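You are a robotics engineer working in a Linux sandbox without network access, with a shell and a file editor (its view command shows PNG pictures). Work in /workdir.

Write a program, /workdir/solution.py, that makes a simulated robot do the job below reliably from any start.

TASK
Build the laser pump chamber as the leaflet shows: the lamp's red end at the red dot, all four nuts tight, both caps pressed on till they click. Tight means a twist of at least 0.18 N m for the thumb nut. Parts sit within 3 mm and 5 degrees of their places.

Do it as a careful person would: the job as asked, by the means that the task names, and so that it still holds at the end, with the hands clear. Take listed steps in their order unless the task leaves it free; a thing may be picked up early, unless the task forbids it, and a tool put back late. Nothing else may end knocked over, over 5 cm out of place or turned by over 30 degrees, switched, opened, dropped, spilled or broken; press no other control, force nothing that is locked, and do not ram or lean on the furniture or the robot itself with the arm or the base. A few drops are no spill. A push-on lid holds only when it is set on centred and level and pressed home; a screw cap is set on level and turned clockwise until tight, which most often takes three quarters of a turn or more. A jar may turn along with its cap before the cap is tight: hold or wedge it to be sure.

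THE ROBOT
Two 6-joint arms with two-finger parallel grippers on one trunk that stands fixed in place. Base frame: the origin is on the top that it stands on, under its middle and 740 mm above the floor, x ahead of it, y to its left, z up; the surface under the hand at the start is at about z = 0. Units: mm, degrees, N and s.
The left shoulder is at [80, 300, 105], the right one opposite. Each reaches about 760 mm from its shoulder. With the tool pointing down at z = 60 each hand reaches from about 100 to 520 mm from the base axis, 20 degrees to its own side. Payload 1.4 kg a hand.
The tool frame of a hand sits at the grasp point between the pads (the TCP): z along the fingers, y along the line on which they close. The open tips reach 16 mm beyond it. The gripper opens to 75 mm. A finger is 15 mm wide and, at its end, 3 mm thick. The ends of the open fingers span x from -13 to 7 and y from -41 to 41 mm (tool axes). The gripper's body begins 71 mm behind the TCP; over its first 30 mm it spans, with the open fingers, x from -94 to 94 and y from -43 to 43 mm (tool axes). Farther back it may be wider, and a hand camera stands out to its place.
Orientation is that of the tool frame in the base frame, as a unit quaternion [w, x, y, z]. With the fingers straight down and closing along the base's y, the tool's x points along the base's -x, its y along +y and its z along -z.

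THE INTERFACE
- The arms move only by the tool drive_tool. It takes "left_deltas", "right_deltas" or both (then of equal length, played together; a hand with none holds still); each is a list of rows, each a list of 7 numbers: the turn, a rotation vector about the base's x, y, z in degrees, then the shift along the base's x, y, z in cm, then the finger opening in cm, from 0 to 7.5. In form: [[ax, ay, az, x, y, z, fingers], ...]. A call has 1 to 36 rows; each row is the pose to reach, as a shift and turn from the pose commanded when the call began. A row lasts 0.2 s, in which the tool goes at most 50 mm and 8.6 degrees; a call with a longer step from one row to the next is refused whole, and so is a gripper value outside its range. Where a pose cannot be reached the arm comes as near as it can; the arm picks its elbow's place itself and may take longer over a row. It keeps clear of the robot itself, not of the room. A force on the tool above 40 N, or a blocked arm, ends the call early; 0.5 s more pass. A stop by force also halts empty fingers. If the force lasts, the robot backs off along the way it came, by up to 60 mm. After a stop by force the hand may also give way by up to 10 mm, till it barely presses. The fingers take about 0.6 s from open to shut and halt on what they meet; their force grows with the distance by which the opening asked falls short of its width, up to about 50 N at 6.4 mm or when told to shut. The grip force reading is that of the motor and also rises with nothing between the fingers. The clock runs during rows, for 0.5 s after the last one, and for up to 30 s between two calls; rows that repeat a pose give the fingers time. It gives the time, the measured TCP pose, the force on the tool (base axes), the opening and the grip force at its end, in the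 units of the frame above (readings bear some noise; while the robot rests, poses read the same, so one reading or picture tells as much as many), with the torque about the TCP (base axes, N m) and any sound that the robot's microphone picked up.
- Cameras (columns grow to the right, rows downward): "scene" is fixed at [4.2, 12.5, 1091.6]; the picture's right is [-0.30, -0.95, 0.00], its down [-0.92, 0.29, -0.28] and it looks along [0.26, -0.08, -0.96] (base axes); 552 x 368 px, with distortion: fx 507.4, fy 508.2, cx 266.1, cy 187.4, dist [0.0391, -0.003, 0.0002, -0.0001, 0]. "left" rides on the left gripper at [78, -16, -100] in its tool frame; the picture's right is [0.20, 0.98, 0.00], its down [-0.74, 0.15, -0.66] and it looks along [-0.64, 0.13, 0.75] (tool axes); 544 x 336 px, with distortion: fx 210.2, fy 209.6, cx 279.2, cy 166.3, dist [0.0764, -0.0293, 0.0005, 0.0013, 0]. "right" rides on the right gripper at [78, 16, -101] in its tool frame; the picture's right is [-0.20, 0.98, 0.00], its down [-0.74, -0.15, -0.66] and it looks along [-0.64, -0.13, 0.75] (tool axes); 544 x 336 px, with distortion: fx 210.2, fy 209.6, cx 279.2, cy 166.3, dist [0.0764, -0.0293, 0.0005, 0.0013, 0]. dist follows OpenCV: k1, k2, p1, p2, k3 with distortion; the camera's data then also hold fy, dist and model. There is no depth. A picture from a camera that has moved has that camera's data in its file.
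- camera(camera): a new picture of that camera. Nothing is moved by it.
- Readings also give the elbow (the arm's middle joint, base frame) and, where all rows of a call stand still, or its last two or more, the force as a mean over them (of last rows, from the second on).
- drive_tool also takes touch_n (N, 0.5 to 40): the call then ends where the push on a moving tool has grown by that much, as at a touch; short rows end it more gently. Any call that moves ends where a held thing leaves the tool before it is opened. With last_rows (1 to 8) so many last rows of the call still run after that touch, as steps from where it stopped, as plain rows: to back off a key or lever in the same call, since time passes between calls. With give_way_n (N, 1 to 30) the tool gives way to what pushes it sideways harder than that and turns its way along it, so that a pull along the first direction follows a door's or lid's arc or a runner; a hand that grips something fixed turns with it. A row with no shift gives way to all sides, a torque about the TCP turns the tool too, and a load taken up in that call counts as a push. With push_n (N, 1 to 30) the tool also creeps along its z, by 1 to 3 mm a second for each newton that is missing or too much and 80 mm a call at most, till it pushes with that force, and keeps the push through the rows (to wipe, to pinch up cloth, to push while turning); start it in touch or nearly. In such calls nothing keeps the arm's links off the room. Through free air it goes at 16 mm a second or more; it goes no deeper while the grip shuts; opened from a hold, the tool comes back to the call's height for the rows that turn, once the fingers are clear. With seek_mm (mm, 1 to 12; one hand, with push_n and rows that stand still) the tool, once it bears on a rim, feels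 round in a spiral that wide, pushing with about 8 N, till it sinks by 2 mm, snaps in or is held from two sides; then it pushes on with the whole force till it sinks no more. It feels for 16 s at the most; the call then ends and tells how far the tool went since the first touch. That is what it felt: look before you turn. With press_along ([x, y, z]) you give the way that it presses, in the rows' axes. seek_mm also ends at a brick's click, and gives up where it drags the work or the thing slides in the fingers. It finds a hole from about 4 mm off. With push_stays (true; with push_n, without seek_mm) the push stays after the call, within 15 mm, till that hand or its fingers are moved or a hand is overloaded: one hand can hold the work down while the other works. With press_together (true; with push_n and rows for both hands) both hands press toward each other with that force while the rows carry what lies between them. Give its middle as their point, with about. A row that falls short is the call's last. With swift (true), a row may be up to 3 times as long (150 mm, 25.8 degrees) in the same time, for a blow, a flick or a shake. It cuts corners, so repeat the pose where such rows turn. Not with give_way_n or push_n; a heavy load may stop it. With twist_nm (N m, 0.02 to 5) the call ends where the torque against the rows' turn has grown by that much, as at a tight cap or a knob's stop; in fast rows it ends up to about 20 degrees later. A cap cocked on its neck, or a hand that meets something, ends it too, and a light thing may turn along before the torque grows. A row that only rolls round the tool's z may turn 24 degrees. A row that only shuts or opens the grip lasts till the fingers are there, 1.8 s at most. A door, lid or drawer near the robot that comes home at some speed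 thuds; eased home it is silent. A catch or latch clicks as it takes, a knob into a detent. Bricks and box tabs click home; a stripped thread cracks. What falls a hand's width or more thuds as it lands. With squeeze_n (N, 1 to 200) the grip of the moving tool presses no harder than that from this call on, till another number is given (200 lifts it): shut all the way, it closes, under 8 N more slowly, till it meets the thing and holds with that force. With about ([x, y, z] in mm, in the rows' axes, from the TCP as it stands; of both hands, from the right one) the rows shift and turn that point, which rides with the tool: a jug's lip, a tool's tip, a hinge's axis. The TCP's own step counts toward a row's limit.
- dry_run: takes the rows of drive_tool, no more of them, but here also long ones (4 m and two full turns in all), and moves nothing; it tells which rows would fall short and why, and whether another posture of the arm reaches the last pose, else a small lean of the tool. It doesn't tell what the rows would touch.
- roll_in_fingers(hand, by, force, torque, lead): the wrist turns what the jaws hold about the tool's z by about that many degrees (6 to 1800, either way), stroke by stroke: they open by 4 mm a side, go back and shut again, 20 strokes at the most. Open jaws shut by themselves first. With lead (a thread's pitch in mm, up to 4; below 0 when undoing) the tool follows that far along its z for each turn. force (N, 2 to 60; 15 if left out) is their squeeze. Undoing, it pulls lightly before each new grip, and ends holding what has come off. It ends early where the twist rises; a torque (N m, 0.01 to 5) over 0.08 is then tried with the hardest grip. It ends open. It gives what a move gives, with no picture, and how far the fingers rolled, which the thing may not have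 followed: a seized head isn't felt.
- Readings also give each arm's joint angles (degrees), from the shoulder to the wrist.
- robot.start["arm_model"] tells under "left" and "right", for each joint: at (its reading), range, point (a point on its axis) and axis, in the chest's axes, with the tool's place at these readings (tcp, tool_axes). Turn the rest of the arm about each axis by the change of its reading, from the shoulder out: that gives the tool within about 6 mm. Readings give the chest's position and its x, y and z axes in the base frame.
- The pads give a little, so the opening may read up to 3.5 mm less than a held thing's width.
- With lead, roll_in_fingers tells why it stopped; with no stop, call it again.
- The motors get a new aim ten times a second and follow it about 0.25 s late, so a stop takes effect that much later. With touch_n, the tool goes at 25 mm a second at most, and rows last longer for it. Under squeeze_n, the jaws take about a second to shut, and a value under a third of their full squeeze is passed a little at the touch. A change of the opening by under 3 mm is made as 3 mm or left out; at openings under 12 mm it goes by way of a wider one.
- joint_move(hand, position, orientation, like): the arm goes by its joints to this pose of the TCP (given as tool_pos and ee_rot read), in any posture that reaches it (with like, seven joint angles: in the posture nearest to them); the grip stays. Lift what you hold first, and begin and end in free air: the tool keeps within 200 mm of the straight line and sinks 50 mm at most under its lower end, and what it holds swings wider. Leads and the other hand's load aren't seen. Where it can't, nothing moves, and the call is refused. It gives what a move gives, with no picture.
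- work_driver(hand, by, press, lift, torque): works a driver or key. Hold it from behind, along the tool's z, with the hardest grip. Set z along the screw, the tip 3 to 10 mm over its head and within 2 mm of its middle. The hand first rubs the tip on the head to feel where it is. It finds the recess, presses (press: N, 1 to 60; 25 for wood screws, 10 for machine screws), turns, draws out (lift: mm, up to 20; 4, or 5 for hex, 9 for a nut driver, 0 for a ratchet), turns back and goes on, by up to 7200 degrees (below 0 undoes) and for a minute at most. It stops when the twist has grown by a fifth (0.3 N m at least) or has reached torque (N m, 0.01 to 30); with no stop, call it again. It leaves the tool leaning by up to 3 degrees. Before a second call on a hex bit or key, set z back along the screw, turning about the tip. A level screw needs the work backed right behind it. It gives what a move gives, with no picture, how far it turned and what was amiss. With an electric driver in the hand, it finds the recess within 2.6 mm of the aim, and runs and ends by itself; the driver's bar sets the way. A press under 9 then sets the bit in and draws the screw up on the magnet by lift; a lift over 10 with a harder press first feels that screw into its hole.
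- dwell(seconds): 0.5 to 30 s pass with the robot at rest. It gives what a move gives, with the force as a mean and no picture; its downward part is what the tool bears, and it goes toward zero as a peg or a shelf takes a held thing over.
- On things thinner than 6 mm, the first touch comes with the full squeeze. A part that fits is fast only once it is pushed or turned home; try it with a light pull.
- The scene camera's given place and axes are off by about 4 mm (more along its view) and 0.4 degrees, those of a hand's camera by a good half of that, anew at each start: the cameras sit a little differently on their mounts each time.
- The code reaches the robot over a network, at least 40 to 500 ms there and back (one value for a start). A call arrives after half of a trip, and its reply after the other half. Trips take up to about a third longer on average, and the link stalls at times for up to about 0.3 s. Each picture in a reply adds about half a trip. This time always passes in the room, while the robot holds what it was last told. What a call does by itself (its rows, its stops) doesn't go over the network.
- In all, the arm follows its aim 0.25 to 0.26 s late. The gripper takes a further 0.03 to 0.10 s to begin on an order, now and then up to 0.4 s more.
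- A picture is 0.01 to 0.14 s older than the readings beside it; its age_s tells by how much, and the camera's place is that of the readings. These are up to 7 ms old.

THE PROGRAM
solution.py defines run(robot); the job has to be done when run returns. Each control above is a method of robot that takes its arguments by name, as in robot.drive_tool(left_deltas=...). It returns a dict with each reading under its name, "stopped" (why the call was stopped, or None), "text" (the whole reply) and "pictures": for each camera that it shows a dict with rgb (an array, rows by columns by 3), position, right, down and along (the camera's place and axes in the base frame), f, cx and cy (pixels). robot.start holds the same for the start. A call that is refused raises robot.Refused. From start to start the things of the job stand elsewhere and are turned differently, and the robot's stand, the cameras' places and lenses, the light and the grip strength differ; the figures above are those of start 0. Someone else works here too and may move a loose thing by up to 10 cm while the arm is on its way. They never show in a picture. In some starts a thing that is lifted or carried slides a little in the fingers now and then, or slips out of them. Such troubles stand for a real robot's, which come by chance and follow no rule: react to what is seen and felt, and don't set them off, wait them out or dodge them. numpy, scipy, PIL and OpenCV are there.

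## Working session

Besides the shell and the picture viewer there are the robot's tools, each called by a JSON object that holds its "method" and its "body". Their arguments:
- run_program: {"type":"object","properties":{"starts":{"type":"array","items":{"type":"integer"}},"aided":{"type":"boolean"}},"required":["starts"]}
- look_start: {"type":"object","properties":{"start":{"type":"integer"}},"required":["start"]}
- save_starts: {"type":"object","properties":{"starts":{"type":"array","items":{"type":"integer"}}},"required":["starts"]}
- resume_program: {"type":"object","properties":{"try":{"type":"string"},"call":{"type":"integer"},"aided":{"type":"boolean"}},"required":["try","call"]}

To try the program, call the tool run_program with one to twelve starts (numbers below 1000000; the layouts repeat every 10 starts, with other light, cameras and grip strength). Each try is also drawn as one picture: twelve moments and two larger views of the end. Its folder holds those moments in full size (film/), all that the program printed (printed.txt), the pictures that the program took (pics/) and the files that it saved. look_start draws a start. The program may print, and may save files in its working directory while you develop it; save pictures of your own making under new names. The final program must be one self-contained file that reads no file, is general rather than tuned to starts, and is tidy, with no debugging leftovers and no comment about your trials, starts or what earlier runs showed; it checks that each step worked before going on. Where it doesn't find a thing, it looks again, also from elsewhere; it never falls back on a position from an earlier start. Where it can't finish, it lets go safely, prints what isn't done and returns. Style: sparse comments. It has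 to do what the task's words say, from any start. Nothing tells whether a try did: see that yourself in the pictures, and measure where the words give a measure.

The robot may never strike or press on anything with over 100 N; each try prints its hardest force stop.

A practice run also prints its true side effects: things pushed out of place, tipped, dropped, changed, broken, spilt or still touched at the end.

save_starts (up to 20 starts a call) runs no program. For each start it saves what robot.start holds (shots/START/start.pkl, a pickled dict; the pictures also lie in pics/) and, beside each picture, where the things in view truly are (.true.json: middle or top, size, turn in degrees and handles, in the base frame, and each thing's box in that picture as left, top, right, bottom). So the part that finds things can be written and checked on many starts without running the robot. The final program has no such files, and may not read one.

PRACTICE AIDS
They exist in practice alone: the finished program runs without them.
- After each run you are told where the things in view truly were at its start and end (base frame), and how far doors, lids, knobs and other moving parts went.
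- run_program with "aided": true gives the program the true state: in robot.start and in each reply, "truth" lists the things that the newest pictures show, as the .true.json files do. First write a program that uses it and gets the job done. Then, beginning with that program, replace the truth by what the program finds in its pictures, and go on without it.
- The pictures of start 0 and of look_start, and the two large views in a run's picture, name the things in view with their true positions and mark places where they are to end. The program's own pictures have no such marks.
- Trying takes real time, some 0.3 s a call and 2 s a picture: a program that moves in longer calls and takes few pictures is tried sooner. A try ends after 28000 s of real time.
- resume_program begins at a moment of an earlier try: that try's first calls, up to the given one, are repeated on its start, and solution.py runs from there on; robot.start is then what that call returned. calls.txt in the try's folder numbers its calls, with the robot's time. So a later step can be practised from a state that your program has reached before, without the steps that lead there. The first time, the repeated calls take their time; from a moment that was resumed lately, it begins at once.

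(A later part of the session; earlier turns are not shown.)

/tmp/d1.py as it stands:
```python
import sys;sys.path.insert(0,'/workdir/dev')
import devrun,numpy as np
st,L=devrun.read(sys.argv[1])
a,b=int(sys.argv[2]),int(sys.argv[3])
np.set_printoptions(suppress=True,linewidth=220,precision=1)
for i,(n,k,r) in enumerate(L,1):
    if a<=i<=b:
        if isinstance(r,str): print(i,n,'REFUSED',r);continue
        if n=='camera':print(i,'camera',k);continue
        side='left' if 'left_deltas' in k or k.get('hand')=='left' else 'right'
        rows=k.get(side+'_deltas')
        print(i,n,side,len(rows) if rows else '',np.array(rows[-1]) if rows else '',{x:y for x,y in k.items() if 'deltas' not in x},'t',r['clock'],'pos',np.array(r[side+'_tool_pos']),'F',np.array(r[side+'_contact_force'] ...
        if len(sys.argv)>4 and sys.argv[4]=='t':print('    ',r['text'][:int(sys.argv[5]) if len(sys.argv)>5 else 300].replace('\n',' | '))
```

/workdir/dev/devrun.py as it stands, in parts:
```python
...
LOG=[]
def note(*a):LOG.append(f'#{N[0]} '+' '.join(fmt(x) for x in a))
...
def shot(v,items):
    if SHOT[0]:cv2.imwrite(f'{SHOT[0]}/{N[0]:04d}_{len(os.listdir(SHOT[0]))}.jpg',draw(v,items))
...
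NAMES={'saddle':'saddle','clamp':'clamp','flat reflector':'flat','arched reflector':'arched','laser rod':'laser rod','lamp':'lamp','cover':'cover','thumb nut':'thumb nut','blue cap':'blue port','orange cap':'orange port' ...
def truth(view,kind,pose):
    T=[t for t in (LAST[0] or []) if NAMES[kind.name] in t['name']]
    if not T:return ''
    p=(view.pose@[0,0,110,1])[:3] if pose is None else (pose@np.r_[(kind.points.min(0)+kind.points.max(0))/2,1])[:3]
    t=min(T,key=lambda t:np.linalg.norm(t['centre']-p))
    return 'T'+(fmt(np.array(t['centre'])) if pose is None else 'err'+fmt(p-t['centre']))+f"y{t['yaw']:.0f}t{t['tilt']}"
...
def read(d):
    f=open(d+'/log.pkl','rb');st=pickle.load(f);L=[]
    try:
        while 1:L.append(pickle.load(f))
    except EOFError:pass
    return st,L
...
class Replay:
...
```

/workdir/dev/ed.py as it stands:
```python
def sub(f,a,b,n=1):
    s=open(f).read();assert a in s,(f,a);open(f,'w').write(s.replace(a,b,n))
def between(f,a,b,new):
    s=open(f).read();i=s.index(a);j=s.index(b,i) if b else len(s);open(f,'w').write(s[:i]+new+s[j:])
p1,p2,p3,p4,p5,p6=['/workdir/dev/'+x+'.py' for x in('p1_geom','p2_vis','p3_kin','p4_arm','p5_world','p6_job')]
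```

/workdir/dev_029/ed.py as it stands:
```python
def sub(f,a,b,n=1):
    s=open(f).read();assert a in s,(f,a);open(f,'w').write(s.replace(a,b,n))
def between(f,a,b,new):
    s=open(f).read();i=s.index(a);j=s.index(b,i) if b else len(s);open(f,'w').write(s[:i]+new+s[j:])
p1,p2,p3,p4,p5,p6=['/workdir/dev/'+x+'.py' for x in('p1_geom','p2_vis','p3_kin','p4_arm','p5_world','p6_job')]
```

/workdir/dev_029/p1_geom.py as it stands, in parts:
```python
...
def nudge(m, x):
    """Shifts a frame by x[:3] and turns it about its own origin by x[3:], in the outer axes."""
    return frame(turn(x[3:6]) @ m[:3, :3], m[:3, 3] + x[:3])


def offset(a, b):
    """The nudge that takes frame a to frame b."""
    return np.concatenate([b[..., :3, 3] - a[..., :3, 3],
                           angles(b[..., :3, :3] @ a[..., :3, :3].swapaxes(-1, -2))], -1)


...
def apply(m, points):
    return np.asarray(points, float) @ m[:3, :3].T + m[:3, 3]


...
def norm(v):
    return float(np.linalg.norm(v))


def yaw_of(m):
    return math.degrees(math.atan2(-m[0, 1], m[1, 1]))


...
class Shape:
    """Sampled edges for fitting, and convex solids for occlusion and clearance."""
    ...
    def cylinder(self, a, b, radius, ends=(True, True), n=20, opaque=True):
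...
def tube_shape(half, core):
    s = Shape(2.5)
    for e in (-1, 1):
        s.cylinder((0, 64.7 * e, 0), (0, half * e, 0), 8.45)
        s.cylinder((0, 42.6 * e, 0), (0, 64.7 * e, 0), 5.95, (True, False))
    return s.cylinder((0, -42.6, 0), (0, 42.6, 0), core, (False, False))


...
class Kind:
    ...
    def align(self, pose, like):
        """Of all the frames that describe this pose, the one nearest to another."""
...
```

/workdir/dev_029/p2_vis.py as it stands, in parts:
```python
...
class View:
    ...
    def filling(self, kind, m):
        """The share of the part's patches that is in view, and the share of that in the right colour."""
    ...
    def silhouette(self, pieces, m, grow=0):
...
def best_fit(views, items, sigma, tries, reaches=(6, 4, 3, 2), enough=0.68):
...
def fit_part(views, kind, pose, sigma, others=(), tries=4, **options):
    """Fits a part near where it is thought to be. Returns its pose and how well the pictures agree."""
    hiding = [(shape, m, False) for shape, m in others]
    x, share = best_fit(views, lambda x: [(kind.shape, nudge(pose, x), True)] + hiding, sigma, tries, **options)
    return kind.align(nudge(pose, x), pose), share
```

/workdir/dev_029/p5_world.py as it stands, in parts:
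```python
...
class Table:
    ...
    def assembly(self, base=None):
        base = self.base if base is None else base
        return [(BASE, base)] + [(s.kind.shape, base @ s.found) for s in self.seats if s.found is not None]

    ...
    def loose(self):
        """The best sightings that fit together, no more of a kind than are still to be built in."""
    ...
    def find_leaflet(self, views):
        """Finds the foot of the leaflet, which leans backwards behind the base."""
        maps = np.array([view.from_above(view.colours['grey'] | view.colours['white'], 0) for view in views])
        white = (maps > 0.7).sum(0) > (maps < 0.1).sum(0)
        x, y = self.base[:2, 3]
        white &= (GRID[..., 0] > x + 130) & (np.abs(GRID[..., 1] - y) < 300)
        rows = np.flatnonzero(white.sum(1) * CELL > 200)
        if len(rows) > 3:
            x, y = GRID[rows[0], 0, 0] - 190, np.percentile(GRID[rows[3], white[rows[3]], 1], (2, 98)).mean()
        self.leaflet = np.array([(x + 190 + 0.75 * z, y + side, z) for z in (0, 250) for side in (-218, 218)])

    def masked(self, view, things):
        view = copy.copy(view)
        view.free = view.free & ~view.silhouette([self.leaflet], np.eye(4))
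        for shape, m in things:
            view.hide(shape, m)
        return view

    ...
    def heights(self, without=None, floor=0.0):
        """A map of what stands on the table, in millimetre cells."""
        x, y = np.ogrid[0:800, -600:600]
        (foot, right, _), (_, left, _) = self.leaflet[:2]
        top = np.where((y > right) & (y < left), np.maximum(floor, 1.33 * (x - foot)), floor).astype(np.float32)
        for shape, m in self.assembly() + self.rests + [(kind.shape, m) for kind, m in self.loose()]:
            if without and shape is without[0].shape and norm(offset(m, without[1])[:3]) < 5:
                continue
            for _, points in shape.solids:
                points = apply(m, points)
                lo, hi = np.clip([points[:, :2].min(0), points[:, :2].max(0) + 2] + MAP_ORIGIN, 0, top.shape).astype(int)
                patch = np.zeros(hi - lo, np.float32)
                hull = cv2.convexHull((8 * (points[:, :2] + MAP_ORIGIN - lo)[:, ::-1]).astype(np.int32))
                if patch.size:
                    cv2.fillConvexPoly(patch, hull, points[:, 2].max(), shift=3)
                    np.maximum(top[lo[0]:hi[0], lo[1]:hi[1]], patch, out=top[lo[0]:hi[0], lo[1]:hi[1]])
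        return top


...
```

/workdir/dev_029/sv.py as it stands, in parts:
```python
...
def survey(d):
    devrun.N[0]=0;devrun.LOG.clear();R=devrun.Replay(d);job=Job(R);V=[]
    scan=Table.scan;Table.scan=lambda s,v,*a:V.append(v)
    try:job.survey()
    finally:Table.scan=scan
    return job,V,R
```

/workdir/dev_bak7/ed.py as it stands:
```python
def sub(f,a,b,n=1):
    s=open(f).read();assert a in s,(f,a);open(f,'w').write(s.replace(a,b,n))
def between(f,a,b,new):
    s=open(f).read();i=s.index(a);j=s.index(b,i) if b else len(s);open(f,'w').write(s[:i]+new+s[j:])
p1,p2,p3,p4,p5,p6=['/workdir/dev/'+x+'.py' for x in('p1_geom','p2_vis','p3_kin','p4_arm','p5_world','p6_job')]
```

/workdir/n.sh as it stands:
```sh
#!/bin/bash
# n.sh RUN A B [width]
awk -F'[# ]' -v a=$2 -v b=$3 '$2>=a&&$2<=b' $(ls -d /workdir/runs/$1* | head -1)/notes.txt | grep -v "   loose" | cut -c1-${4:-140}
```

```bash
cd /workdir; grep -n "Trouble\|DROP\|Not done\|built" runs/029_start66/notes.txt | head -50; wc -l runs/029_start66/notes.txt
```

```text
12:#50 DROP saddle 0.43 [337.8 -126.5 56.8]
13:#51 PRINT Trouble with the right saddle: test drop.
63:#154 DROP saddle 0.34 [311.5 -124.6 66.0]
64:#155 PRINT Trouble with the left saddle: test drop.
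113:#272 DROP laser rod 0.52 [376.6 103.2 98.5]
114:#273 PRINT Trouble with the laser rod: test drop.
124:#294 PRINT Trouble with the laser rod: the laser rod did not come between the fingers.
147:#338 DROP lamp 0.08 [306.4 214.3 46.3]
148:#339 PRINT Trouble with the lamp: test drop.
171:#381 DROP arched reflector 0.60 [420.2 102.6 69.2]
172:#382 PRINT Trouble with the arched reflector: test drop.
253:#522 DROP thumb nut 0.73 [387.6 -74.5 94.5]
254:#523 PRINT Trouble with the far right thumb nut: test drop.
297:#638 PRINT Trouble with the blue cap: the blue cap did not come between the fingers.
331:#707 PRINT Trouble with the blue cap: the blue cap is nowhere to be seen.
362:#771 PRINT Trouble with the blue cap: the blue cap is nowhere to be seen.
394:#835 PRINT Trouble with the blue cap: the blue cap is nowhere to be seen.
424:#898 PRINT Trouble with the blue cap: the blue cap is nowhere to be seen.
454:#961 PRINT Trouble with the blue cap: the blue cap is nowhere to be seen.
485:#1025 PRINT Trouble with the blue cap: the blue cap is nowhere to be seen.
514:#1088 PRINT Trouble with the blue cap: the blue cap is nowhere to be seen.
543:#1151 PRINT Trouble with the blue cap: the blue cap is nowhere to be seen.
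544:#1153 PRINT Not done: blue cap, orange cap.
545 runs/029_start66/notes.txt
```

```bash
cd /workdir; ./n.sh 029_start66 515 660 190; sed -n 1,6p runs/029_start66/notes.txt | cut -c1-900
```

```text
#515 refit thumb nut 0.76 1.00 0.95 [0.2 0.1 -0.3 0.0 0.0 -0.0] Terr[1.6 -3.3 -1.0]y-99t0
#518 refit thumb nut 0.73 1.00 0.95 [-0.2 0.4 0.3 0.0 -0.0 -0.0] Terr[1.4 -2.9 -0.7]y-99t0
#519 gripped [0.3 0.1 -1.1 -0.0 -0.1 -0.5] [0.5 0.6 1.6 -0.0 -0.2 -0.4] 24.80
#521 hold thumb nut 0.84 [-0.4 0.1 0.1 0.0 0.7 -0.0] 24.80 Terr[1.6 -2.4 0.1]y-99t1
#522 DROP thumb nut 0.73 [387.6 -74.5 94.5]
#523 PRINT Trouble with the far right thumb nut: test drop.
#529 fallen 54 [np.float32(19.0), np.float32(70.0)] ['(1.47 0.37 [300.1 -20.2 79.8] 90.27)', '(1.28 0.33 [319.7 -20.2 82.1] 89.89)', '(0.87 0.26 [358.0 -24.4 82.1] 90.12)']
#529   colour ['(1.87 0.50 [299.8 -2.3 72.9] 89.21)', '(1.82 0.48 [357.3 -13.9 64.7] 53.44)', '(1.36 0.46 [361.4 -6.3 57.1] 35.27)']
#535 fallen 41 [np.float32(70.0), np.float32(87.0)] ['(1.74 0.30 [353.6 -22.6 82.7] 89.67)', '(1.05 0.24 [373.2 -22.1 82.9] 89.63)', '(0.82 0.20 [357.3 -22.5 84.3] 179.91)']
#535   colour ['(2.22 0.45 [357.2 -13.7 64.3] 54.25)', '(2.16 0.46 [316.6 1.8 62.7] 67.79)', '(2.09 0.43 [357.1 -16.6 65.0] 52.73)']
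#535   lies [360.5 -12.0 60.0] 53.70 Terr[-100.5 -10.0 56.5]y-56t0
#535   lies [454.4 48.0 -0.2] 0.02 Terr[4.4 -3.0 -0.7]y-85t0
#535   lies [469.5 -5.8 0.1] 0.01 Terr[2.5 -3.8 -0.4]y-56t0
#535   lies [478.6 -87.6 -0.1] 0.02 Terr[1.6 -4.6 -0.6]y-68t0
#536 plan thumb nut 3.77 right 16 5.01 [-1.2 -0.7 19.4] 30.00 89.43 [371.7 -57.8 89.6] 5.00
#538 refit thumb nut 0.75 1.00 0.93 [-0.2 0.4 -1.3 -0.1 0.0 -0.0] Terr[1.4 -4.1 -1.9]y-68t0
#541 refit thumb nut 0.74 1.00 0.94 [0.5 -0.8 -0.2 -0.0 0.0 -0.0] Terr[1.9 -4.9 -2.1]y-68t0
#542 gripped [-0.7 1.5 -0.7 -0.1 0.3 0.6] [-1.1 -0.8 -4.0 -0.3 0.7 0.5] 24.50
#544 hold thumb nut 0.85 [-1.0 0.1 -0.3 0.1 0.3 -0.0] 24.50 Terr[1.9 -3.6 -2.9]y-68t1
#547 hold thumb nut 0.91 [0.2 -0.0 0.1 0.0 -0.8 -0.0] 24.50 Terr[3.5 -3.0 0.3]y-11t2
#549   down 9.20 [0.8 -0.1 -5.7 -0.1 0.1 0.0]
#550   home [0.6 -0.5 -5.4 -0.4 0.4 -0.0]
#550   window 26 2
#553   pulled 2.91
#558   stroke 192.50 0.06 24.50 [0.6 -0.3 -1.0 0.6 -0.3 -0.7]
#563   stroke 385.00 0.05 24.80 [0.9 -0.6 0.8 0.3 -0.0 -0.4]
#568   stroke 577.50 0.00 25.10 [0.6 -0.2 -1.3 0.6 0.0 -0.9]
#572   stroke 770.00 0.04 24.80 [0.9 -0.3 -0.4 0.6 -0.1 -0.8]
#576   stroke 962.50 0.04 24.50 [0.8 -0.3 0.2 0.7 -0.2 -0.9]
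#580   stroke 1155.00 0.06 24.50 [0.7 -0.3 -0.5 0.4 0.0 -0.5]
#584   stroke 1347.50 0.00 24.80 [0.6 -0.2 -0.6 0.6 -0.3 -0.7]
#588   stroke 1540.00 0.02 25.10 [0.4 0.6 -0.3 0.6 -0.4 -0.8]
#592   stroke 1732.50 0.04 24.80 [0.7 0.1 -0.3 0.4 -0.3 -0.8]
#596   stroke 1925.00 0.03 24.50 [-0.1 0.8 0.1 0.7 -0.4 -0.9]
#602 EVENT None stopped in row 21 (right hand): the torque grew by the amount asked; the commanded pose is False
#602   stroke 2072.50 -0.14 24.50 [1.8 0.3 -1.1 0.3 0.1 -48.6]
#616   torque 0.04 [0.0 1.8 2.1 1.8 2.5 3.3 2.6 1.1 1.7 1.5 1.9]
#619 EVENT None stopped in row 3 (right hand): the torque grew by the amount asked; the commanded pose is  False
#619   stroke 2107.50 -0.13 24.50 [-0.8 -0.7 -0.5 0.2 1.1 -157.9]
#626   torque 0.04 [0.0 2.2 3.3 3.8]
#631 refit thumb nut 0.79 1.00 0.94 [0.1 -0.1 -0.3 -0.1 -0.2 0.0] Terr[3.2 -2.5 0.2]y-32t0
#631 PLACED far right thumb nut 0.79 [0.1 -0.1 -0.3 -0.1 -0.2 -0.0] T[369.0 -54.0 77.0]y-32t0
#631 CHECKPOINT
#633 plan blue cap 4.26 left 16 10.03 [-2.8 0.0 22.7] -0.00 -15.57 [364.7 105.4 42.9] 10.00
#635 refit blue cap 0.79 1.00 0.91 [-1.3 0.1 -1.0 0.0 0.0 0.0] Terr[3.5 -2.9 -0.8]y-163t0
#637 EVENT None stopped in row 2 (left hand): the force on the tool changed by as much as was asked; the c False
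#638 PRINT Trouble with the blue cap: the blue cap did not come between the fingers.
#643 search blue cap left [420.0 60.0 125.0] 0
#645 search blue cap left [430.0 220.0 130.0] 0
#647 search blue cap left [335.0 54.0 115.0] 0
#649 search blue cap left [335.0 40.0 114.0] 0
#651 search blue cap left [385.0 280.0 118.0] 0
#654 search blue cap right [345.0 0.0 115.0] 0
#656 search blue cap right [420.0 -60.0 125.0] 0
#659 search blue cap left [335.0 70.0 115.0] 0
#19 mount 0.95 [0.7 0.6 -1.5 -0.0 0.1 -0.0]
#38 mount 0.97 [0.5 1.4 0.0 0.0 0.1 -0.0]
#38 base 0.77 [2.7 -1.3 1.0 -0.2 -0.0 -0.0 0.0 0.0 0.0]
#38 world [336.3 -2.0 20.2] [533.0 -242.5 0.0 533.0 193.5 0.0] [('orange cap', [495.0, 71.0, -0.0], 0), ('saddle', [209.0, -214.0, -2.0], 146), ('thumb nut', [454.0, 48.0, -0.0], 0), ('arched reflector', [478.0, 301.0, 0.0], 114), ('flat reflector', [451.0, 195.0, 1.0], 84), ('thumb nut', [469.0, -6.0, 0.0], 0), ('thumb nut', [435.0, -138.0, -0.0], 0), ('thumb nut', [479.0, -88.0, -0.0], 0), ('saddle', [322.0, -173.0, -1.0], 177), ('blue cap', [454.0, 108.0, -1.0], 0), ('clamp', [367.0, -345.0, -2.0], 19), ('cover', [437.0, -236.0, -3.0], 1), ('laser rod', [354.0, 213.0, 19.0], 176), ('clamp', [297.0, -281.0, -1.0], 5), ('lamp', [306.0, 215.0, 21.0], -4)]
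#38 CHECKPOINT
#39 plan saddle 2.66 right 16 0.32 [-0.0 0.0 23.0] -3.11 -0.57 [335.8 -56.0 43.2] 0.00
```

```bash
cd /workdir; cat dev/vw.py; ls runs/029_start66 | head -30; python3 dev/d1.py runs/029_start66 633 646 | cut -c1-260
```

```text
# vw.py scale RUN:call ... : raw pictures side by side
import sys,os;sys.path.insert(0,'/workdir/dev')
import devrun,numpy as np,cv2,glob
sc=float(sys.argv[1]);ims=[];C={}
for a in sys.argv[2:]:
    r,i=a.split(':');d=glob.glob('/workdir/runs/'+r+'*')[0]
    if d not in C:C={d:devrun.read(d)[1]}
    n0=int(open(d+'/from.txt').read().split('_')[-1][:-4]) if os.path.exists(d+'/from.txt') else 0
    L=C[d];j=int(i)-1-n0
    while L[j][0]!='camera':j-=1
    p=list(L[j][2]['pictures'].values())[0]
    im=cv2.resize(p['rgb'][::-1,::-1,::-1],None,fx=sc,fy=sc,interpolation=cv2.INTER_AREA if sc<1 else cv2.INTER_CUBIC)
    cv2.putText(im,f'{r[-2:]}:{j+1+n0}',(3,14),0,.5,(0,255,255),1);ims.append(im)
k=max(1,int(1400/ims[0].shape[1]));ims+=[ims[0]*0]*(-len(ims)%k if len(ims)>k else 0)
cv2.imwrite('/workdir/v/a.png',np.vstack([np.hstack(ims[i:i+k]) for i in range(0,len(ims),k)]))
calls.txt
extra.py
film
film.png
log.pkl
notes.txt
pics
printed.txt
solution.py
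state_234.pkl
state_259.pkl
state_328.pkl
state_369.pkl
state_38.pkl
state_424.pkl
state_450.pkl
state_488.pkl
state_512.pkl
state_631.pkl
state_92.pkl
633 dry every row is in reach
634 drive_tool left 13 [ -1.4 -10.2   0.3  18.8 -21.6  -6.    4.8] {} t 1340.1 pos [512. 128.  67.] F [-3.6  0.6 -0.8] M [-0.03, -0.02, -0.01] gap 47.7 q   
635 camera {'camera': 'left'}
636 drive_tool left 2 [ 0.2  0.2 -0.1 -0.1 -0.1 -1.6  3.4] {} t 1341.6 pos [510.5 126.3  52.4] F [ 2.1 -0.9  1.3] M [0.03, 0.02, -0.03] gap 33.8 q   
637 drive_tool left 3 [-0.   0.3  0.   0.1  0.2 -2.5  3.4] {'touch_n': 12} t 1343.3 pos [511.3 125.9  45.6] F [ 4.2 -2.2  0.9] M [-0.01, 0.04, -0.03] gap 33.8 q  stopped in row 2 (left hand): the force on the tool changed by as much as was asked; the commanded
638 drive_tool left 3 [-0.1  0.   0.   0.   0.   3.   3.4] {} t 1344.6 pos [511.  127.7  76.8] F [-3.4  0.9 -0.9] M [0.03, -0.02, 0.01] gap 33.8 q   
639 drive_tool left 2 [-0.   0.   0.  -0.1  0.   0.1  3.4] {} t 1345.8 pos [510.8 128.   76.6] F [-1.   0.3 -0.9] M [-0.03, 0.0, -0.03] gap 33.8 q   
640 drive_tool left 2 [0.  0.  0.  0.  0.  0.  4.3] {'squeeze_n': 200} t 1347.1 pos [510.4 128.3  73.4] F [ 2.  -0.9  0.4] M [0.03, 0.0, 0.0] gap 42.8 q   
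641 drive_tool left 2 [ 0.3  0.7 -0.  -0.1  0.1  0.6  4.3] {} t 1348.3 pos [509.2 129.2  81.8] F [-8.1  2.6 -3. ] M [0.01, -0.01, 0.04] gap 42.8 q   
642 drive_tool left 6 [ -0.3  -2.8 -20.4  -9.   -7.7   4.8   7.5] {} t 1350.2 pos [420.4  54.7 126.1] F [ 1.7 -1.1  1.1] M [0.03, 0.03, 0.02] gap 74.7 q   
643 camera {'camera': 'left'}
644 drive_tool left 8 [-0.7 -3.6 19.8 -0.1 16.5  0.9  7.5] {} t 1353.2 pos [417.9 214.4 136.1] F [ 1.6 -0.3  0.9] M [0.0, 0.04, 0.01] gap 74.7 q   
645 camera {'camera': 'left'}
646 drive_tool left 9 [ -1.4  13.4   0.1  -9.3 -17.   -1.9   7.5] {} t 1356.2 pos [326.2  47.7 119.2] F [-0.1  0.2 -0.6] M [0.0, -0.02, -0.03] gap 74.7 q   
```

```bash
cd /workdir; python3 dev/vw.py 1 029_start66:635 029_start66:643 029_start66:645 029_start66:654 && echo ok
```

```text
ok
```

View /workdir/v/a.png

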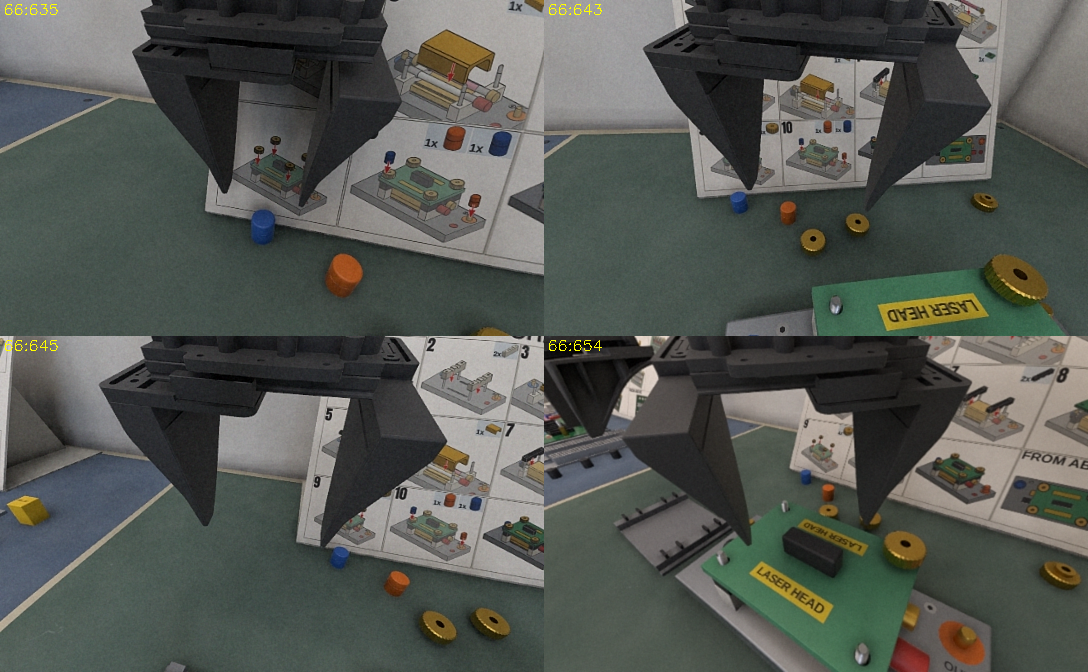

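```bash
cd /workdir; grep -n "Trouble\|DROP\|Not done\|built" runs/029_start67/notes.txt | tail -14 | cut -c1-150; grep -n "Trouble\|DROP\|Not done\|built" runs/029_start60/notes.txt | tail -12| cut -c1-150; grep -n "Trouble\|DROP\|Not done\|built" runs/029_start63/notes.txt | tail -12| cut -c1-150; cat dev/mv.py
```

```text
262:#498 PRINT Trouble with the cover: the cover slipped out of the fingers.
331:#668 DROP blue cap 0.16 [489.6 145.2 37.5]
332:#669 PRINT Trouble with the blue cap: test drop.
380:#770 DROP orange cap 0.82 [386.2 -92.8 106.3]
381:#771 PRINT Trouble with the orange cap: test drop.
386:#778 PRINT Trouble with the orange cap: the orange cap cannot be gripped where it seems to lie.
391:#785 PRINT Trouble with the orange cap: the orange cap cannot be gripped where it seems to lie.
400:#805 PRINT Trouble with the orange cap: the fingers did not close on the orange cap.
405:#814 PRINT Trouble with the orange cap: the orange cap cannot be gripped where it seems to lie.
410:#822 PRINT Trouble with the orange cap: the orange cap cannot be gripped where it seems to lie.
415:#828 PRINT Trouble with the orange cap: the orange cap cannot be gripped where it seems to lie.
420:#834 PRINT Trouble with the orange cap: the orange cap cannot be gripped where it seems to lie.
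425:#841 PRINT Trouble with the orange cap: the orange cap cannot be gripped where it seems to lie.
426:#843 PRINT Not done: orange cap.
256:#473 PRINT Trouble with the far right thumb nut: test drop.
305:#606 DROP blue cap 0.67 [389.9 105.5 43.8]
306:#607 PRINT Trouble with the blue cap: test drop.
311:#619 PRINT Trouble with the blue cap: the blue cap cannot be gripped where it seems to lie.
316:#625 PRINT Trouble with the blue cap: the blue cap cannot be gripped where it seems to lie.
321:#631 PRINT Trouble with the blue cap: the blue cap cannot be gripped where it seems to lie.
326:#637 PRINT Trouble with the blue cap: the blue cap cannot be gripped where it seems to lie.
331:#643 PRINT Trouble with the blue cap: the blue cap cannot be gripped where it seems to lie.
336:#649 PRINT Trouble with the blue cap: the blue cap cannot be gripped where it seems to lie.
341:#655 PRINT Trouble with the blue cap: the blue cap cannot be gripped where it seems to lie.
346:#661 PRINT Trouble with the blue cap: the blue cap cannot be gripped where it seems to lie.
347:#663 PRINT Not done: blue cap, orange cap.
14:#54 PRINT Trouble with the right saddle: the saddle is not where it was.
37:#97 DROP saddle 0.51 [332.3 -82.6 87.5]
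38:#98 PRINT Trouble with the left saddle: test drop.
43:#104 PRINT Trouble with the left saddle: the saddle cannot be gripped where it seems to lie.
48:#111 PRINT Trouble with the left saddle: the saddle cannot be gripped where it seems to lie.
53:#118 PRINT Trouble with the left saddle: the saddle cannot be gripped where it seems to lie.
58:#125 PRINT Trouble with the left saddle: the saddle cannot be gripped where it seems to lie.
63:#132 PRINT Trouble with the left saddle: the saddle cannot be gripped where it seems to lie.
68:#140 PRINT Trouble with the left saddle: the saddle cannot be gripped where it seems to lie.
73:#147 PRINT Trouble with the left saddle: the saddle cannot be gripped where it seems to lie.
78:#154 PRINT Trouble with the left saddle: the saddle cannot be gripped where it seems to lie.
79:#156 PRINT Not done: left saddle, flat reflector, laser rod, lamp, arched reflector, right clamp, left clamp, cover, far right thumb nut, blue cap,
# offline: plans for the saved fallen cases
import sys;sys.path.insert(0,'/workdir/dev')
from ffe import *
Job.is_open=lambda *a:True
def show(job,kind,pose,tag):
    tb=job.table;t=time.time();devrun.LOG.clear()
    seat=next(s for s in tb.seats if s.kind is kind and s.found is None)
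    direct=[] if kind.is_toppled(pose) else list(job.plans(kind,pose,tb.base@seat.local))
    p=job.plan_move(kind,pose,0)
    print(tag,kind.name[:6],pose[:3,3].round(),f'tilt{tilt(pose):.0f} direct',len(direct),f'{min([d.cost for d in direct],default=0):.0f}','|',devrun.LOG[-1][3:].replace(kind.name,'') if p else 'NO MOVE',[k.name for k,_ in tb.neighbours(kind,pose)],f'{time.time()-t:.0f}s')
if __name__=='__main__':
  for f in sys.argv[1:]:
    job,views,kind,spot,T=case(f);tb=job.table
    pose=tb.find_fallen(views,kind,spot);show(job,kind,pose,f[7:-4])
```

```bash
cd /workdir; for d in runs/02[0-9]_*; do grep -H "slipped out\|not where it was" $d/printed.txt 2>/dev/null | sed 's/runs.//; s/.printed.txt:Trouble with the//' | cut -d: -f1,2 | cut -c1-110; done; ls runs | cut -c1-3 | sort | uniq -c | tail -10 | tr '\n' ' '
```

```text
020_start20 flat reflector: the flat reflector is not where it was.
020_start20 arched reflector: the arched reflector slipped out of the fingers.
020_start23 far left thumb nut: the thumb nut is not where it was.
021_start32 lamp: the lamp is not where it was.
021_start34 arched reflector: the arched reflector is not where it was.
021_start34 cover: the cover slipped out of the fingers.
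021_start39 arched reflector: the arched reflector is not where it was.
021_start40 left saddle: the saddle is not where it was.
021_start43 far left thumb nut: the thumb nut is not where it was.
021_start43 far left thumb nut: the thumb nut is not where it was.
021_start43 near right thumb nut: the thumb nut is not where it was.
026_start50 near right thumb nut: the thumb nut is not where it was.
026_start52 arched reflector: the arched reflector is not where it was.
026_start53 left saddle: the saddle slipped out of the fingers.
026_start53 far left thumb nut: the thumb nut is not where it was.
026_start53 far left thumb nut: the thumb nut is not where it was.
026_start53 far left thumb nut: the thumb nut is not where it was.
026_start56 right saddle: the saddle is not where it was.
026_start58 right saddle: the saddle slipped out of the fingers.
026_start59 right saddle: the saddle is not where it was.
026_start59 left clamp: the clamp slipped out of the fingers.
027_start65 far left thumb nut: the thumb nut is not where it was.
027_start66 near left thumb nut: the thumb nut is not where it was.
027_start66 near left thumb nut: the thumb nut slipped out of the fingers.
027_start66 near left thumb nut: the thumb nut slipped out of the fingers.
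027_start67 lamp: the lamp slipped out of the fingers.
027_start67 lamp: the lamp slipped out of the fingers.
027_start67 arched reflector: the arched reflector slipped out of the fingers.
028_start73 near left thumb nut: the thumb nut slipped out of the fingers.
028_start74 cover: the cover slipped out of the fingers.
028_start77 laser rod: the laser rod slipped out of the fingers.
028_start77 right clamp: the clamp is not where it was.
028_start78 laser rod: the laser rod slipped out of the fingers.
028_start79 right clamp: the clamp is not where it was.
029_start61 orange cap: the orange cap is not where it was.
029_start61 orange cap: the orange cap is not where it was.
029_start62 right saddle: the saddle is not where it was.
029_start63 right saddle: the saddle is not where it was.
029_start64 right saddle: the saddle is not where it was.
029_start67 left saddle: the saddle slipped out of the fingers.
029_start67 flat reflector: the flat reflector is not where it was.
029_start67 flat reflector: the flat reflector slipped out of the fingers.
029_start67 laser rod: the laser rod slipped out of the fingers.
029_start67 cover: the cover slipped out of the fingers.
029_start68 right clamp: the clamp is not where it was.
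029_start69 left saddle: the saddle slipped out of the fingers.
029_start69 right clamp: the clamp slipped out of the fingers.
      3 020      10 021       1 022       1 023       1 024       1 025      10 026      10 027      10 028      10 029 
```

```bash
cd /workdir; cp -r dev dev_bak8; cat > /tmp/e.py <<'E'
exec(open('/workdir/dev/ed.py').read())
between(p1,'def tube_shape','def nut_shape','''def tube_shape(half, core):
    s = Shape(5)
    for e in (-1, 1):
        s.cylinder((0, 64.7 * e, 0), (0, half * e, 0), 8.45, n=36)
        s.cylinder((0, 42.6 * e, 0), (0, 64.7 * e, 0), 5.95, (True, False), 36)
    return s.cylinder((0, -42.6, 0), (0, 42.6, 0), core, (False, False))


''')
between(p2,'def fit_part',None,'''def fit_part(views, kind, pose, sigma, others=(), tries=4, within=np.eye(4), **options):
    """Fits a part near its likely pose in the frame within. Returns that pose and how well the pictures agree.

    A tube looks much the same when slid along its axis, so it is tried from several places.
    """
    hiding, fits = [(shape, m, False) for shape, m in others], []
    for slide in (0, 3, -3, 6, -6, 9, -9) if kind.axis == 1 and tries > 1 else (0,):
        start = pose @ at(0, slide)
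        x, share = best_fit(views, lambda x: [(kind.shape, within @ nudge(start, x), True)] + hiding, sigma,
                            1 if slide else tries, **options)
        fits.append((kind.align(nudge(start, x), pose), share - 0.004 * abs(slide)))
    return max(fits, key=lambda f: f[1])
''')
between(p6,'''        kind, tool = arm.kind, view.pose @ inv(arm.mount)

        def items''','''    # ------------------------------------------------------------ placing''','''        kind, tool = arm.kind, view.pose @ inv(arm.mount)
        held, share = fit_part([view], kind, arm.held, [1, 0.5, 0.7, 0.6, 1.5, 0.6], others, 4, tool)
        if wide and share < max(0.45, 0.7 * arm.match):
            slid, better = fit_part([view], kind, arm.held, [5, 0.5, 5, 0.6, 8, 0.6], others, 30, tool, enough=0.7)
            note('  wide', offset(arm.held, held), share, offset(arm.held, slid), better)
            if better > max(0.55, 1.6 * share):
                held, share = slid, better
        note('hold', kind.name, share, offset(arm.held, held), arm.gap, truth(view, kind, tool @ held))
        arm.held, arm.match = held, share
        shot(view, [(kind.shape, tool @ held, True)] + [(shape, m, False) for shape, m in others])

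''')
E
python3 /tmp/e.py; cat dev/sv.py; cat dev/ffe.py; cat ffe.sh; cat dev/grab2.py
```

```text
# survey replay: returns job + views
import sys;sys.path.insert(0,'/workdir/dev')
import devrun,glob,pickle
devrun.load();globals().update({k:v for k,v in devrun.G.items() if not k.startswith('__')})
def survey(d):
    devrun.N[0]=0;devrun.LOG.clear();R=devrun.Replay(d);job=Job(R);V=[]
    scan=Table.scan;Table.scan=lambda s,v,*a:V.append(v)
    try:job.survey()
    finally:Table.scan=scan
    return job,V,R
exec(open('/workdir/dev/sv.py').read())
import time,os
def case(f):
    kinds={k.name:k for k in list(devrun.G.values())+list(CAPS.values()) if isinstance(k,Kind)};kinds['robot']=None
    return type('U',(pickle.Unpickler,),{'persistent_load':lambda s,n:kinds[n]})(open(f,'rb')).load()
def centre(kind,m):return apply(m,kind.middle)
def one(f,draw=False):
    job,views,kind,spot,T=case(f);tb=job.table;n=len(tb.sightings);t=time.time();devrun.LOG.clear()
    old=list(tb.sightings);tb.find_fallen(views,kind,spot);new=[s for s in tb.sightings if not any(s is o for o in old) and s[0]>1]
    T=[t_ for t_ in T if devrun.NAMES[kind.name] in t_['name']]
    tr=min(T,key=lambda t_:norm(np.array(t_['centre'])[:2]-spot),default=None)
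    if new:
        q,_,m=new[0];c=centre(kind,m);tr=min(T,key=lambda t_:norm(np.array(t_['centre'])-c),default=None)
        s=f"q{q-1:.2f} tilt{tilt(m):.0f} err{(c-tr['centre']).round(0) if tr else c.round()}"
        if draw:
            for v in views:shot(v,[(kind.shape,m,True)])
    else:s='NONE'
    print(f[3:-4],kind.name[:6],s,'T',tr and (np.round(tr['centre']).astype(int).tolist(),tr['tilt']),f'{time.time()-t:.0f}s')
if __name__=='__main__':
    if os.environ.get('D'):os.system('rm -rf /tmp/shots;mkdir -p /tmp/shots');devrun.SHOT[0]='/tmp/shots'
    for f in sys.argv[1:]:
        one(f,os.environ.get('D'))
        if os.environ.get('D'):print('\n'.join(l[:400] for l in devrun.LOG))
#!/bin/bash
cd /workdir; export OMP_NUM_THREADS=1
ls ff/${1:-}*.pkl | xargs -P2 -n4 python3 dev/ffe.py 2>&1 | sort | cut -c1-200
# replays from checkpoints; saves tube hold/refit cases to tf/ (and find_fallen cases to ff/ with FF=1)
exec(open('/workdir/dev/sv.py').read())
import os,re
for d in sys.argv[1:]:
    devrun.load(d+'/extra.py' if os.path.exists(d+'/extra.py') else None);G=devrun.G
    notes=open(d+'/notes.txt').read()
    want=[int(n) for n in re.findall(r'#(\d+) (?:hold|refit) (?:lamp|laser)',notes)]
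    states=sorted(int(f.split('_')[-1][:-4]) for f in glob.glob(d+'/state_*.pkl'))
    J=G['Job'];hold,refit=J.check_hold,J.refit
    def save(tag,view,kind,pose,others,extra):
        T=[t for t in devrun.LAST[0] or [] if devrun.NAMES[kind.name] in t['name'] and t['centre'][1]<450]
        if T and kind.axis==1:devrun.P(open(f'tf/{d[5:8]}_{d[-2:]}_{devrun.N[0]}_{tag}.pkl','wb')).dump((view,kind,pose,others,extra,np.array(T[0]['centre'])))
    def h(self,arm,view,others=(),wide=True):
        hold(self,arm,view,others,wide);tool=view.pose@G['inv'](arm.mount);save('hold',view,arm.kind,tool@arm.held,others,tool)
    def r(self,view,kind,pose,sigma,base=None,tries=4):
        o=refit(self,view,kind,pose,sigma,base,tries);save('insp' if base is not None else 'pick' if sigma[0]>2 else 'low',view,kind,o[0],self.table.assembly(base),sigma);return o
    J.check_hold,J.refit=h,r
    for s in sorted({max(x for x in states if x<w) for w in want}):
        nxt=min([x for x in states if x>s],default=1e9)
        R=devrun.Replay(d);R.L=R.L[s:];R.upto=nxt
        job=devrun.restore(f'{d}/state_{s}.pkl',R)
        cuts=[(int(a),float(b)) for a,b in re.findall(r'#(\d+) DROP \D+ ([\d.]+)',notes) if s<int(a)<=nxt]
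        G['DROPPED'].clear()
        class Rg:
            def __init__(s):s.v=[0,cuts[0][1]**(1/1.2)] if cuts else [1]
            def random(s):return s.v.pop(0) if s.v else 1
        G['RNG'][0]=Rg()
        try:job.work()
        except devrun.End:pass
```

```bash
cd /workdir; cat > /tmp/e.py <<'E'
exec(open('/workdir/dev/ed.py').read())
sub(p5,"for z in (0, 250) for side in (-218, 218)])","for z in (18, 250) for side in (-218, 218)])")
sub(p5,'''        (foot, right, _), (_, left, _) = self.leaflet[:2]
        top = np.where((y > right) & (y < left), np.maximum(floor, 1.33 * (x - foot)), floor).astype(np.float32)''','''        (x0, right, z0), (_, left, _) = self.leaflet[:2]
        top = np.where((y > right) & (y < left), np.maximum(floor, z0 + 1.33 * (x - x0)), floor).astype(np.float32)''')
E
python3 /tmp/e.py
cat > dev/sve.py <<'E'
# survey evaluation on saved runs
exec(open('/workdir/dev/sv.py').read())
for d in sys.argv[1:]:
    search=Job.search;Job.search=lambda *a,**k:None
    devrun.N[0]=0;devrun.LOG.clear();R=devrun.Replay(d);job=Job(R);job.survey();Job.search=search
    T={}
    for c in R.L[:devrun.N[0]]:
        if not isinstance(c[2],str):
            for t in c[2].get('truth') or []:T[t['name'],tuple(np.round(t['centre'][:2],-1))]=t
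    T=list(T.values());out=[];tb=job.table
    def err(k,m):
        c=apply(m,k.middle);return min([norm(c-t['centre']) for t in T if devrun.NAMES[k.name] in t['name']],default=-1)
    L=tb.loose()
    bad=[(k.name,round(err(k,m))) for k,m in L if err(k,m)>9]
    false=[(k.name,round(q,2),m[:2,3].round().tolist()) for q,k,m in tb.sightings if err(k,m)>15]
    qs={k.name[:4]:round(max([q for q,kk,m in tb.sightings if kk is k],default=0),2) for k in (ROD,LAMP)}
    print(d[5:],len(L),bad,qs,'false',false,flush=True)
E
export OMP_NUM_THREADS=1; time (ls -d runs/026* runs/029* | xargs -P2 -n5 python3 dev/sve.py 2>&1 | cut -c1-260)
```

```text
Traceback (most recent call last):
  File "/workdir/dev/sve.py", line 17, in <module>
    print(d[5:],len(L),bad,qs,'false',false,flush=True)
    ~~~~~^^^^^^^^^^^^^^^^^^^^^^^^^^^^^^^^^^^^^^^^^^^^^^
TypeError: <lambda>() got an unexpected keyword argument 'flush'
Traceback (most recent call last):
  File "/workdir/dev/sve.py", line 17, in <module>
    print(d[5:],len(L),bad,qs,'false',false,flush=True)
    ~~~~~^^^^^^^^^^^^^^^^^^^^^^^^^^^^^^^^^^^^^^^^^^^^^^
TypeError: <lambda>() got an unexpected keyword argument 'flush'
Traceback (most recent call last):
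  File "/workdir/dev/sve.py", line 17, in <module>
    print(d[5:],len(L),bad,qs,'false',false,flush=True)
    ~~~~~^^^^^^^^^^^^^^^^^^^^^^^^^^^^^^^^^^^^^^^^^^^^^^
TypeError: <lambda>() got an unexpected keyword argument 'flush'
Traceback (most recent call last):
  File "/workdir/dev/sve.py", line 17, in <module>
    print(d[5:],len(L),bad,qs,'false',false,flush=True)
    ~~~~~^^^^^^^^^^^^^^^^^^^^^^^^^^^^^^^^^^^^^^^^^^^^^^
TypeError: <lambda>() got an unexpected keyword argument 'flush'
real	0m25.563s
user	0m48.593s
sys	0m0.564s
```

```bash
cd /workdir; sed -i 's/,flush=True//' dev/sve.py; export OMP_NUM_THREADS=1; time (ls -d runs/026* runs/029* | xargs -P2 -n5 python3 dev/sve.py 2>&1 | cut -c1-260)
```

```text
026_start55 15 [] {'lase': np.float64(0.6), 'lamp': np.float64(0.45)} false [('thumb nut', np.float64(0.26), [501.0, 244.0]), ('thumb nut', np.float64(0.18), [496.0, 216.0]), ('thumb nut', np.float64(0.26), [500.0, 244.0]), ('saddle', np.float64(0.24), [522.0,
026_start56 15 [] {'lase': np.float64(0.44), 'lamp': np.float64(0.48)} false [('thumb nut', np.float64(0.23), [410.0, 214.0]), ('thumb nut', np.float64(0.25), [415.0, 189.0]), ('saddle', np.float64(0.19), [515.0, -127.0]), ('saddle', np.float64(0.23), [523.0, 
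026_start57 15 [] {'lase': np.float64(0.3), 'lamp': np.float64(0.39)} false [('thumb nut', np.float64(0.22), [394.0, 210.0]), ('thumb nut', np.float64(0.19), [418.0, 345.0]), ('thumb nut', np.float64(0.35), [442.0, 148.0])]
026_start58 15 [('lamp', 10), ('laser rod', 9)] {'lase': np.float64(0.3), 'lamp': np.float64(0.32)} false [('thumb nut', np.float64(0.22), [467.0, 224.0]), ('thumb nut', np.float64(0.2), [439.0, 350.0]), ('thumb nut', np.float64(0.18), [502.0, 306.0])]
026_start59 14 [] {'lase': np.float64(0.34), 'lamp': 0} false [('thumb nut', np.float64(0.27), [476.0, 157.0]), ('thumb nut', np.float64(0.3), [422.0, 190.0]), ('flat reflector', np.float64(0.21), [465.0, 308.0]), ('thumb nut', np.float64(0.22), [439.0, 218.0]
026_start50 15 [('flat reflector', 10), ('arched reflector', 11), ('laser rod', 9), ('lamp', 11)] {'lase': np.float64(0.48), 'lamp': np.float64(0.45)} false [('flat reflector', np.float64(0.42), [463.0, 360.0]), ('thumb nut', np.float64(0.29), [413.0, 198.0]),
026_start51 15 [] {'lase': np.float64(0.49), 'lamp': np.float64(0.44)} false [('arched reflector', np.float64(0.2), [517.0, 223.0]), ('thumb nut', np.float64(0.24), [470.0, 123.0]), ('arched reflector', np.float64(0.24), [421.0, 124.0]), ('arched reflector', n
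026_start52 15 [] {'lase': np.float64(0.55), 'lamp': np.float64(0.35)} false [('thumb nut', np.float64(0.26), [325.0, 306.0]), ('saddle', np.float64(0.22), [527.0, 96.0]), ('thumb nut', np.float64(0.22), [418.0, 108.0]), ('thumb nut', np.float64(0.31), [425.0,
026_start53 14 [] {'lase': np.float64(0.5), 'lamp': 0} false [('thumb nut', np.float64(0.19), [461.0, 259.0]), ('saddle', np.float64(0.21), [517.0, 120.0])]
026_start54 15 [] {'lase': np.float64(0.45), 'lamp': np.float64(0.43)} false [('arched reflector', np.float64(0.19), [427.0, 123.0])]
029_start65 15 [] {'lase': np.float64(0.36), 'lamp': np.float64(0.44)} false [('thumb nut', np.float64(0.27), [502.0, 242.0]), ('thumb nut', np.float64(0.25), [571.0, 228.0]), ('thumb nut', np.float64(0.22), [401.0, 127.0]), ('arched reflector', np.float64(0.2
029_start66 15 [] {'lase': np.float64(0.37), 'lamp': np.float64(0.57)} false [('thumb nut', np.float64(0.29), [413.0, 213.0]), ('thumb nut', np.float64(0.25), [478.0, 206.0]), ('thumb nut', np.float64(0.21), [435.0, 210.0]), ('thumb nut', np.float64(0.22), [46
029_start67 15 [] {'lase': np.float64(0.34), 'lamp': np.float64(0.44)} false [('saddle', np.float64(0.18), [506.0, 140.0]), ('thumb nut', np.float64(0.23), [392.0, 207.0]), ('thumb nut', np.float64(0.27), [442.0, 149.0]), ('saddle', np.float64(0.22), [512.0, -
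029_start68 15 [('arched reflector', 13), ('orange cap', 10), ('flat reflector', 15), ('laser rod', 14), ('lamp', 15)] {'lase': np.float64(0.42), 'lamp': np.float64(0.31)} false [('thumb nut', np.float64(0.26), [472.0, 223.0]), ('saddle', np.float64(0.23), [53
029_start69 14 [] {'lase': np.float64(0.29), 'lamp': 0} false [('flat reflector', np.float64(0.45), [491.0, 328.0]), ('thumb nut', np.float64(0.24), [475.0, 159.0]), ('thumb nut', np.float64(0.29), [423.0, 190.0]), ('thumb nut', np.float64(0.26), [445.0, 175.0
029_start60 15 [('arched reflector', 11), ('lamp', 11)] {'lase': np.float64(0.49), 'lamp': np.float64(0.47)} false [('flat reflector', np.float64(0.41), [470.0, 358.0]), ('thumb nut', np.float64(0.26), [475.0, 183.0]), ('thumb nut', np.float64(0.17), [481.0, 3
029_start61 15 [] {'lase': np.float64(0.53), 'lamp': np.float64(0.48)} false [('arched reflector', np.float64(0.21), [416.0, 122.0])]
029_start62 15 [] {'lase': np.float64(0.58), 'lamp': np.float64(0.36)} false [('thumb nut', np.float64(0.27), [326.0, 305.0]), ('thumb nut', np.float64(0.19), [320.0, 300.0]), ('saddle', np.float64(0.26), [528.0, 96.0]), ('saddle', np.float64(0.24), [532.0, 30
029_start63 14 [] {'lase': np.float64(0.46), 'lamp': 0} false [('thumb nut', np.float64(0.22), [472.0, 264.0]), ('saddle', np.float64(0.22), [520.0, 95.0])]
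029_start64 15 [] {'lase': np.float64(0.55), 'lamp': np.float64(0.62)} false [('flat reflector', np.float64(0.22), [463.0, 266.0]), ('arched reflector', np.float64(0.19), [426.0, 123.0])]
real	2m7.251s
user	4m6.957s
sys	0m1.981s
```

```bash
cd /workdir; cat > /tmp/e.py <<'E'
exec(open('/workdir/dev/ed.py').read())
sub(p5,"for z in (18, 250) for side in (-218, 218)])","for z in (0, 18, 250) for side in (-218, 218)])")
sub(p5,'''        (x0, right, z0), (_, left, _) = self.leaflet[:2]
        top = np.where((y > right) & (y < left), np.maximum(floor, z0 + 1.33 * (x - x0)), floor).astype(np.float32)''','''        (foot, right, _), (_, left, _) = self.leaflet[:2]
        top = np.where((y > right) & (y < left), np.maximum(floor, 1.33 * (x - foot)), floor).astype(np.float32)''')
sub(p5,'''        view = copy.copy(view)
        view.free = view.free & ~view.silhouette([self.leaflet], np.eye(4))
''','''        """The view without these things and the leaflet; what stands before the leaflet's white margin is kept."""
        view = copy.copy(view)
        margin, sheet = (view.silhouette([self.leaflet[i:i + 4]], np.eye(4)) for i in (0, 2))
        paper = cv2.erode((view.colours['white'] | view.colours['grey']).astype(np.uint8), None) > 0
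        view.free = view.free & ~sheet & ~(margin & paper)
''')
E
python3 /tmp/e.py
cat > dev/lampe.py <<'E'
exec(open('/workdir/dev/sv.py').read())
def tube(half,core,step,n):
    s=Shape(step)
    for e in (-1,1):
        s.cylinder((0,64.7*e,0),(0,half*e,0),8.45,n=n)
        s.cylinder((0,42.6*e,0),(0,64.7*e,0),5.95,(True,False),n=n)
    return s.cylinder((0,-42.6,0),(0,42.6,0),core,(False,False))
Job.search=lambda *a,**k:None
for d in sys.argv[1:]:
    job,V,R=survey(d);tb=job.table
    T=[t for t in R.start['truth'] if 'lamp' in t['name'] and 'rest' not in t['name']]
    print(d,[(t['name'],t['centre']) for t in T][:2])
    for step,n in ((2.5,20),(5,36)):
        LAMP.shape=tube(86,5,step,n);out=[]
        for i,v in enumerate(V):
            v=tb.masked(v,tb.assembly());best=None
            for g in v.search(LAMP,LAMP.lies[0],3):
                x,sh=fit([v],lambda x:[(LAMP.shape,nudge(g,x),True)],[5,5,1.5,.3,.3,6],(6,4,3,2));p=nudge(g,x);f=v.filling(LAMP,p)
                c=(round(sh*np.prod(f),2),round(sh,2),*np.round(f,2),*p[:2,3].round(),round(yaw_of(p)))
                best=max(best,c) if best else c
            if best and best[0]>.1:out.append((i,np.array(best).tolist()))
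        print(step,out)
E
export OMP_NUM_THREADS=1; ls -d runs/026_start5[39] runs/029_start6[39] | xargs -P2 -n2 python3 dev/lampe.py 2>&1 | cut -c1-400
```

```text
runs/029_start63 [('tube clamp', [254.0, -247.0, 9.0]), ('tube clamp', [260.0, -315.0, 9.0])]
2.5 [(3, [0.16, 0.29, 0.67, 0.85, 361.0, 265.0, -50.0]), (9, [0.13, 0.31, 1.0, 0.42, 373.0, 256.0, -61.0]), (10, [0.24, 0.46, 0.69, 0.76, 286.0, 287.0, 18.0]), (17, [0.25, 0.41, 0.66, 0.91, 289.0, 287.0, 13.0])]
5 [(3, [0.17, 0.3, 0.67, 0.83, 368.0, 256.0, -60.0]), (9, [0.16, 0.3, 0.67, 0.78, 242.0, 258.0, 51.0]), (10, [0.27, 0.48, 0.74, 0.76, 285.0, 286.0, 18.0]), (17, [0.26, 0.42, 0.71, 0.88, 288.0, 284.0, 13.0])]
runs/029_start69 [('tube clamp', [229.0, -139.0, 9.0]), ('tube clamp', [281.0, -339.0, 9.0])]
2.5 [(2, [0.17, 0.33, 1.0, 0.51, 385.0, 222.0, -87.0]), (3, [0.18, 0.45, 0.67, 0.59, 380.0, 228.0, -83.0]), (9, [0.13, 0.28, 0.67, 0.7, 270.0, 269.0, 26.0])]
5 [(2, [0.23, 0.34, 1.0, 0.68, 342.0, 267.0, -24.0]), (3, [0.2, 0.44, 0.67, 0.68, 380.0, 228.0, -81.0]), (9, [0.18, 0.36, 0.67, 0.75, 258.0, 261.0, 39.0]), (10, [0.11, 0.21, 1.0, 0.53, 272.0, 271.0, 24.0])]
runs/026_start53 [('tube clamp', [254.0, -247.0, 9.0]), ('tube clamp', [260.0, -315.0, 9.0])]
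2.5 [(2, [0.19, 0.35, 0.67, 0.81, 247.0, 259.0, 44.0]), (3, [0.18, 0.32, 0.67, 0.83, 360.0, 266.0, -50.0]), (9, [0.14, 0.2, 1.0, 0.68, 320.0, 290.0, -12.0]), (17, [0.22, 0.4, 0.6, 0.91, 288.0, 287.0, 13.0])]
5 [(2, [0.23, 0.42, 0.67, 0.81, 247.0, 259.0, 44.0]), (3, [0.18, 0.33, 0.67, 0.85, 360.0, 267.0, -49.0]), (9, [0.17, 0.26, 1.0, 0.65, 321.0, 287.0, -11.0]), (17, [0.22, 0.4, 0.6, 0.91, 288.0, 288.0, 13.0])]
runs/026_start59 [('tube clamp', [229.0, -139.0, 9.0]), ('tube clamp', [281.0, -339.0, 9.0])]
2.5 [(2, [0.17, 0.34, 1.0, 0.5, 385.0, 223.0, -87.0]), (3, [0.17, 0.44, 0.67, 0.56, 382.0, 225.0, -84.0]), (9, [0.14, 0.29, 0.67, 0.73, 270.0, 268.0, 27.0]), (10, [0.17, 0.34, 0.65, 0.75, 336.0, 272.0, -20.0])]
5 [(2, [0.19, 0.37, 0.67, 0.75, 340.0, 269.0, -24.0]), (3, [0.18, 0.44, 0.67, 0.6, 380.0, 242.0, -70.0]), (9, [0.17, 0.33, 0.67, 0.75, 257.0, 260.0, 41.0]), (10, [0.18, 0.4, 0.58, 0.77, 352.0, 264.0, -33.0])]
```

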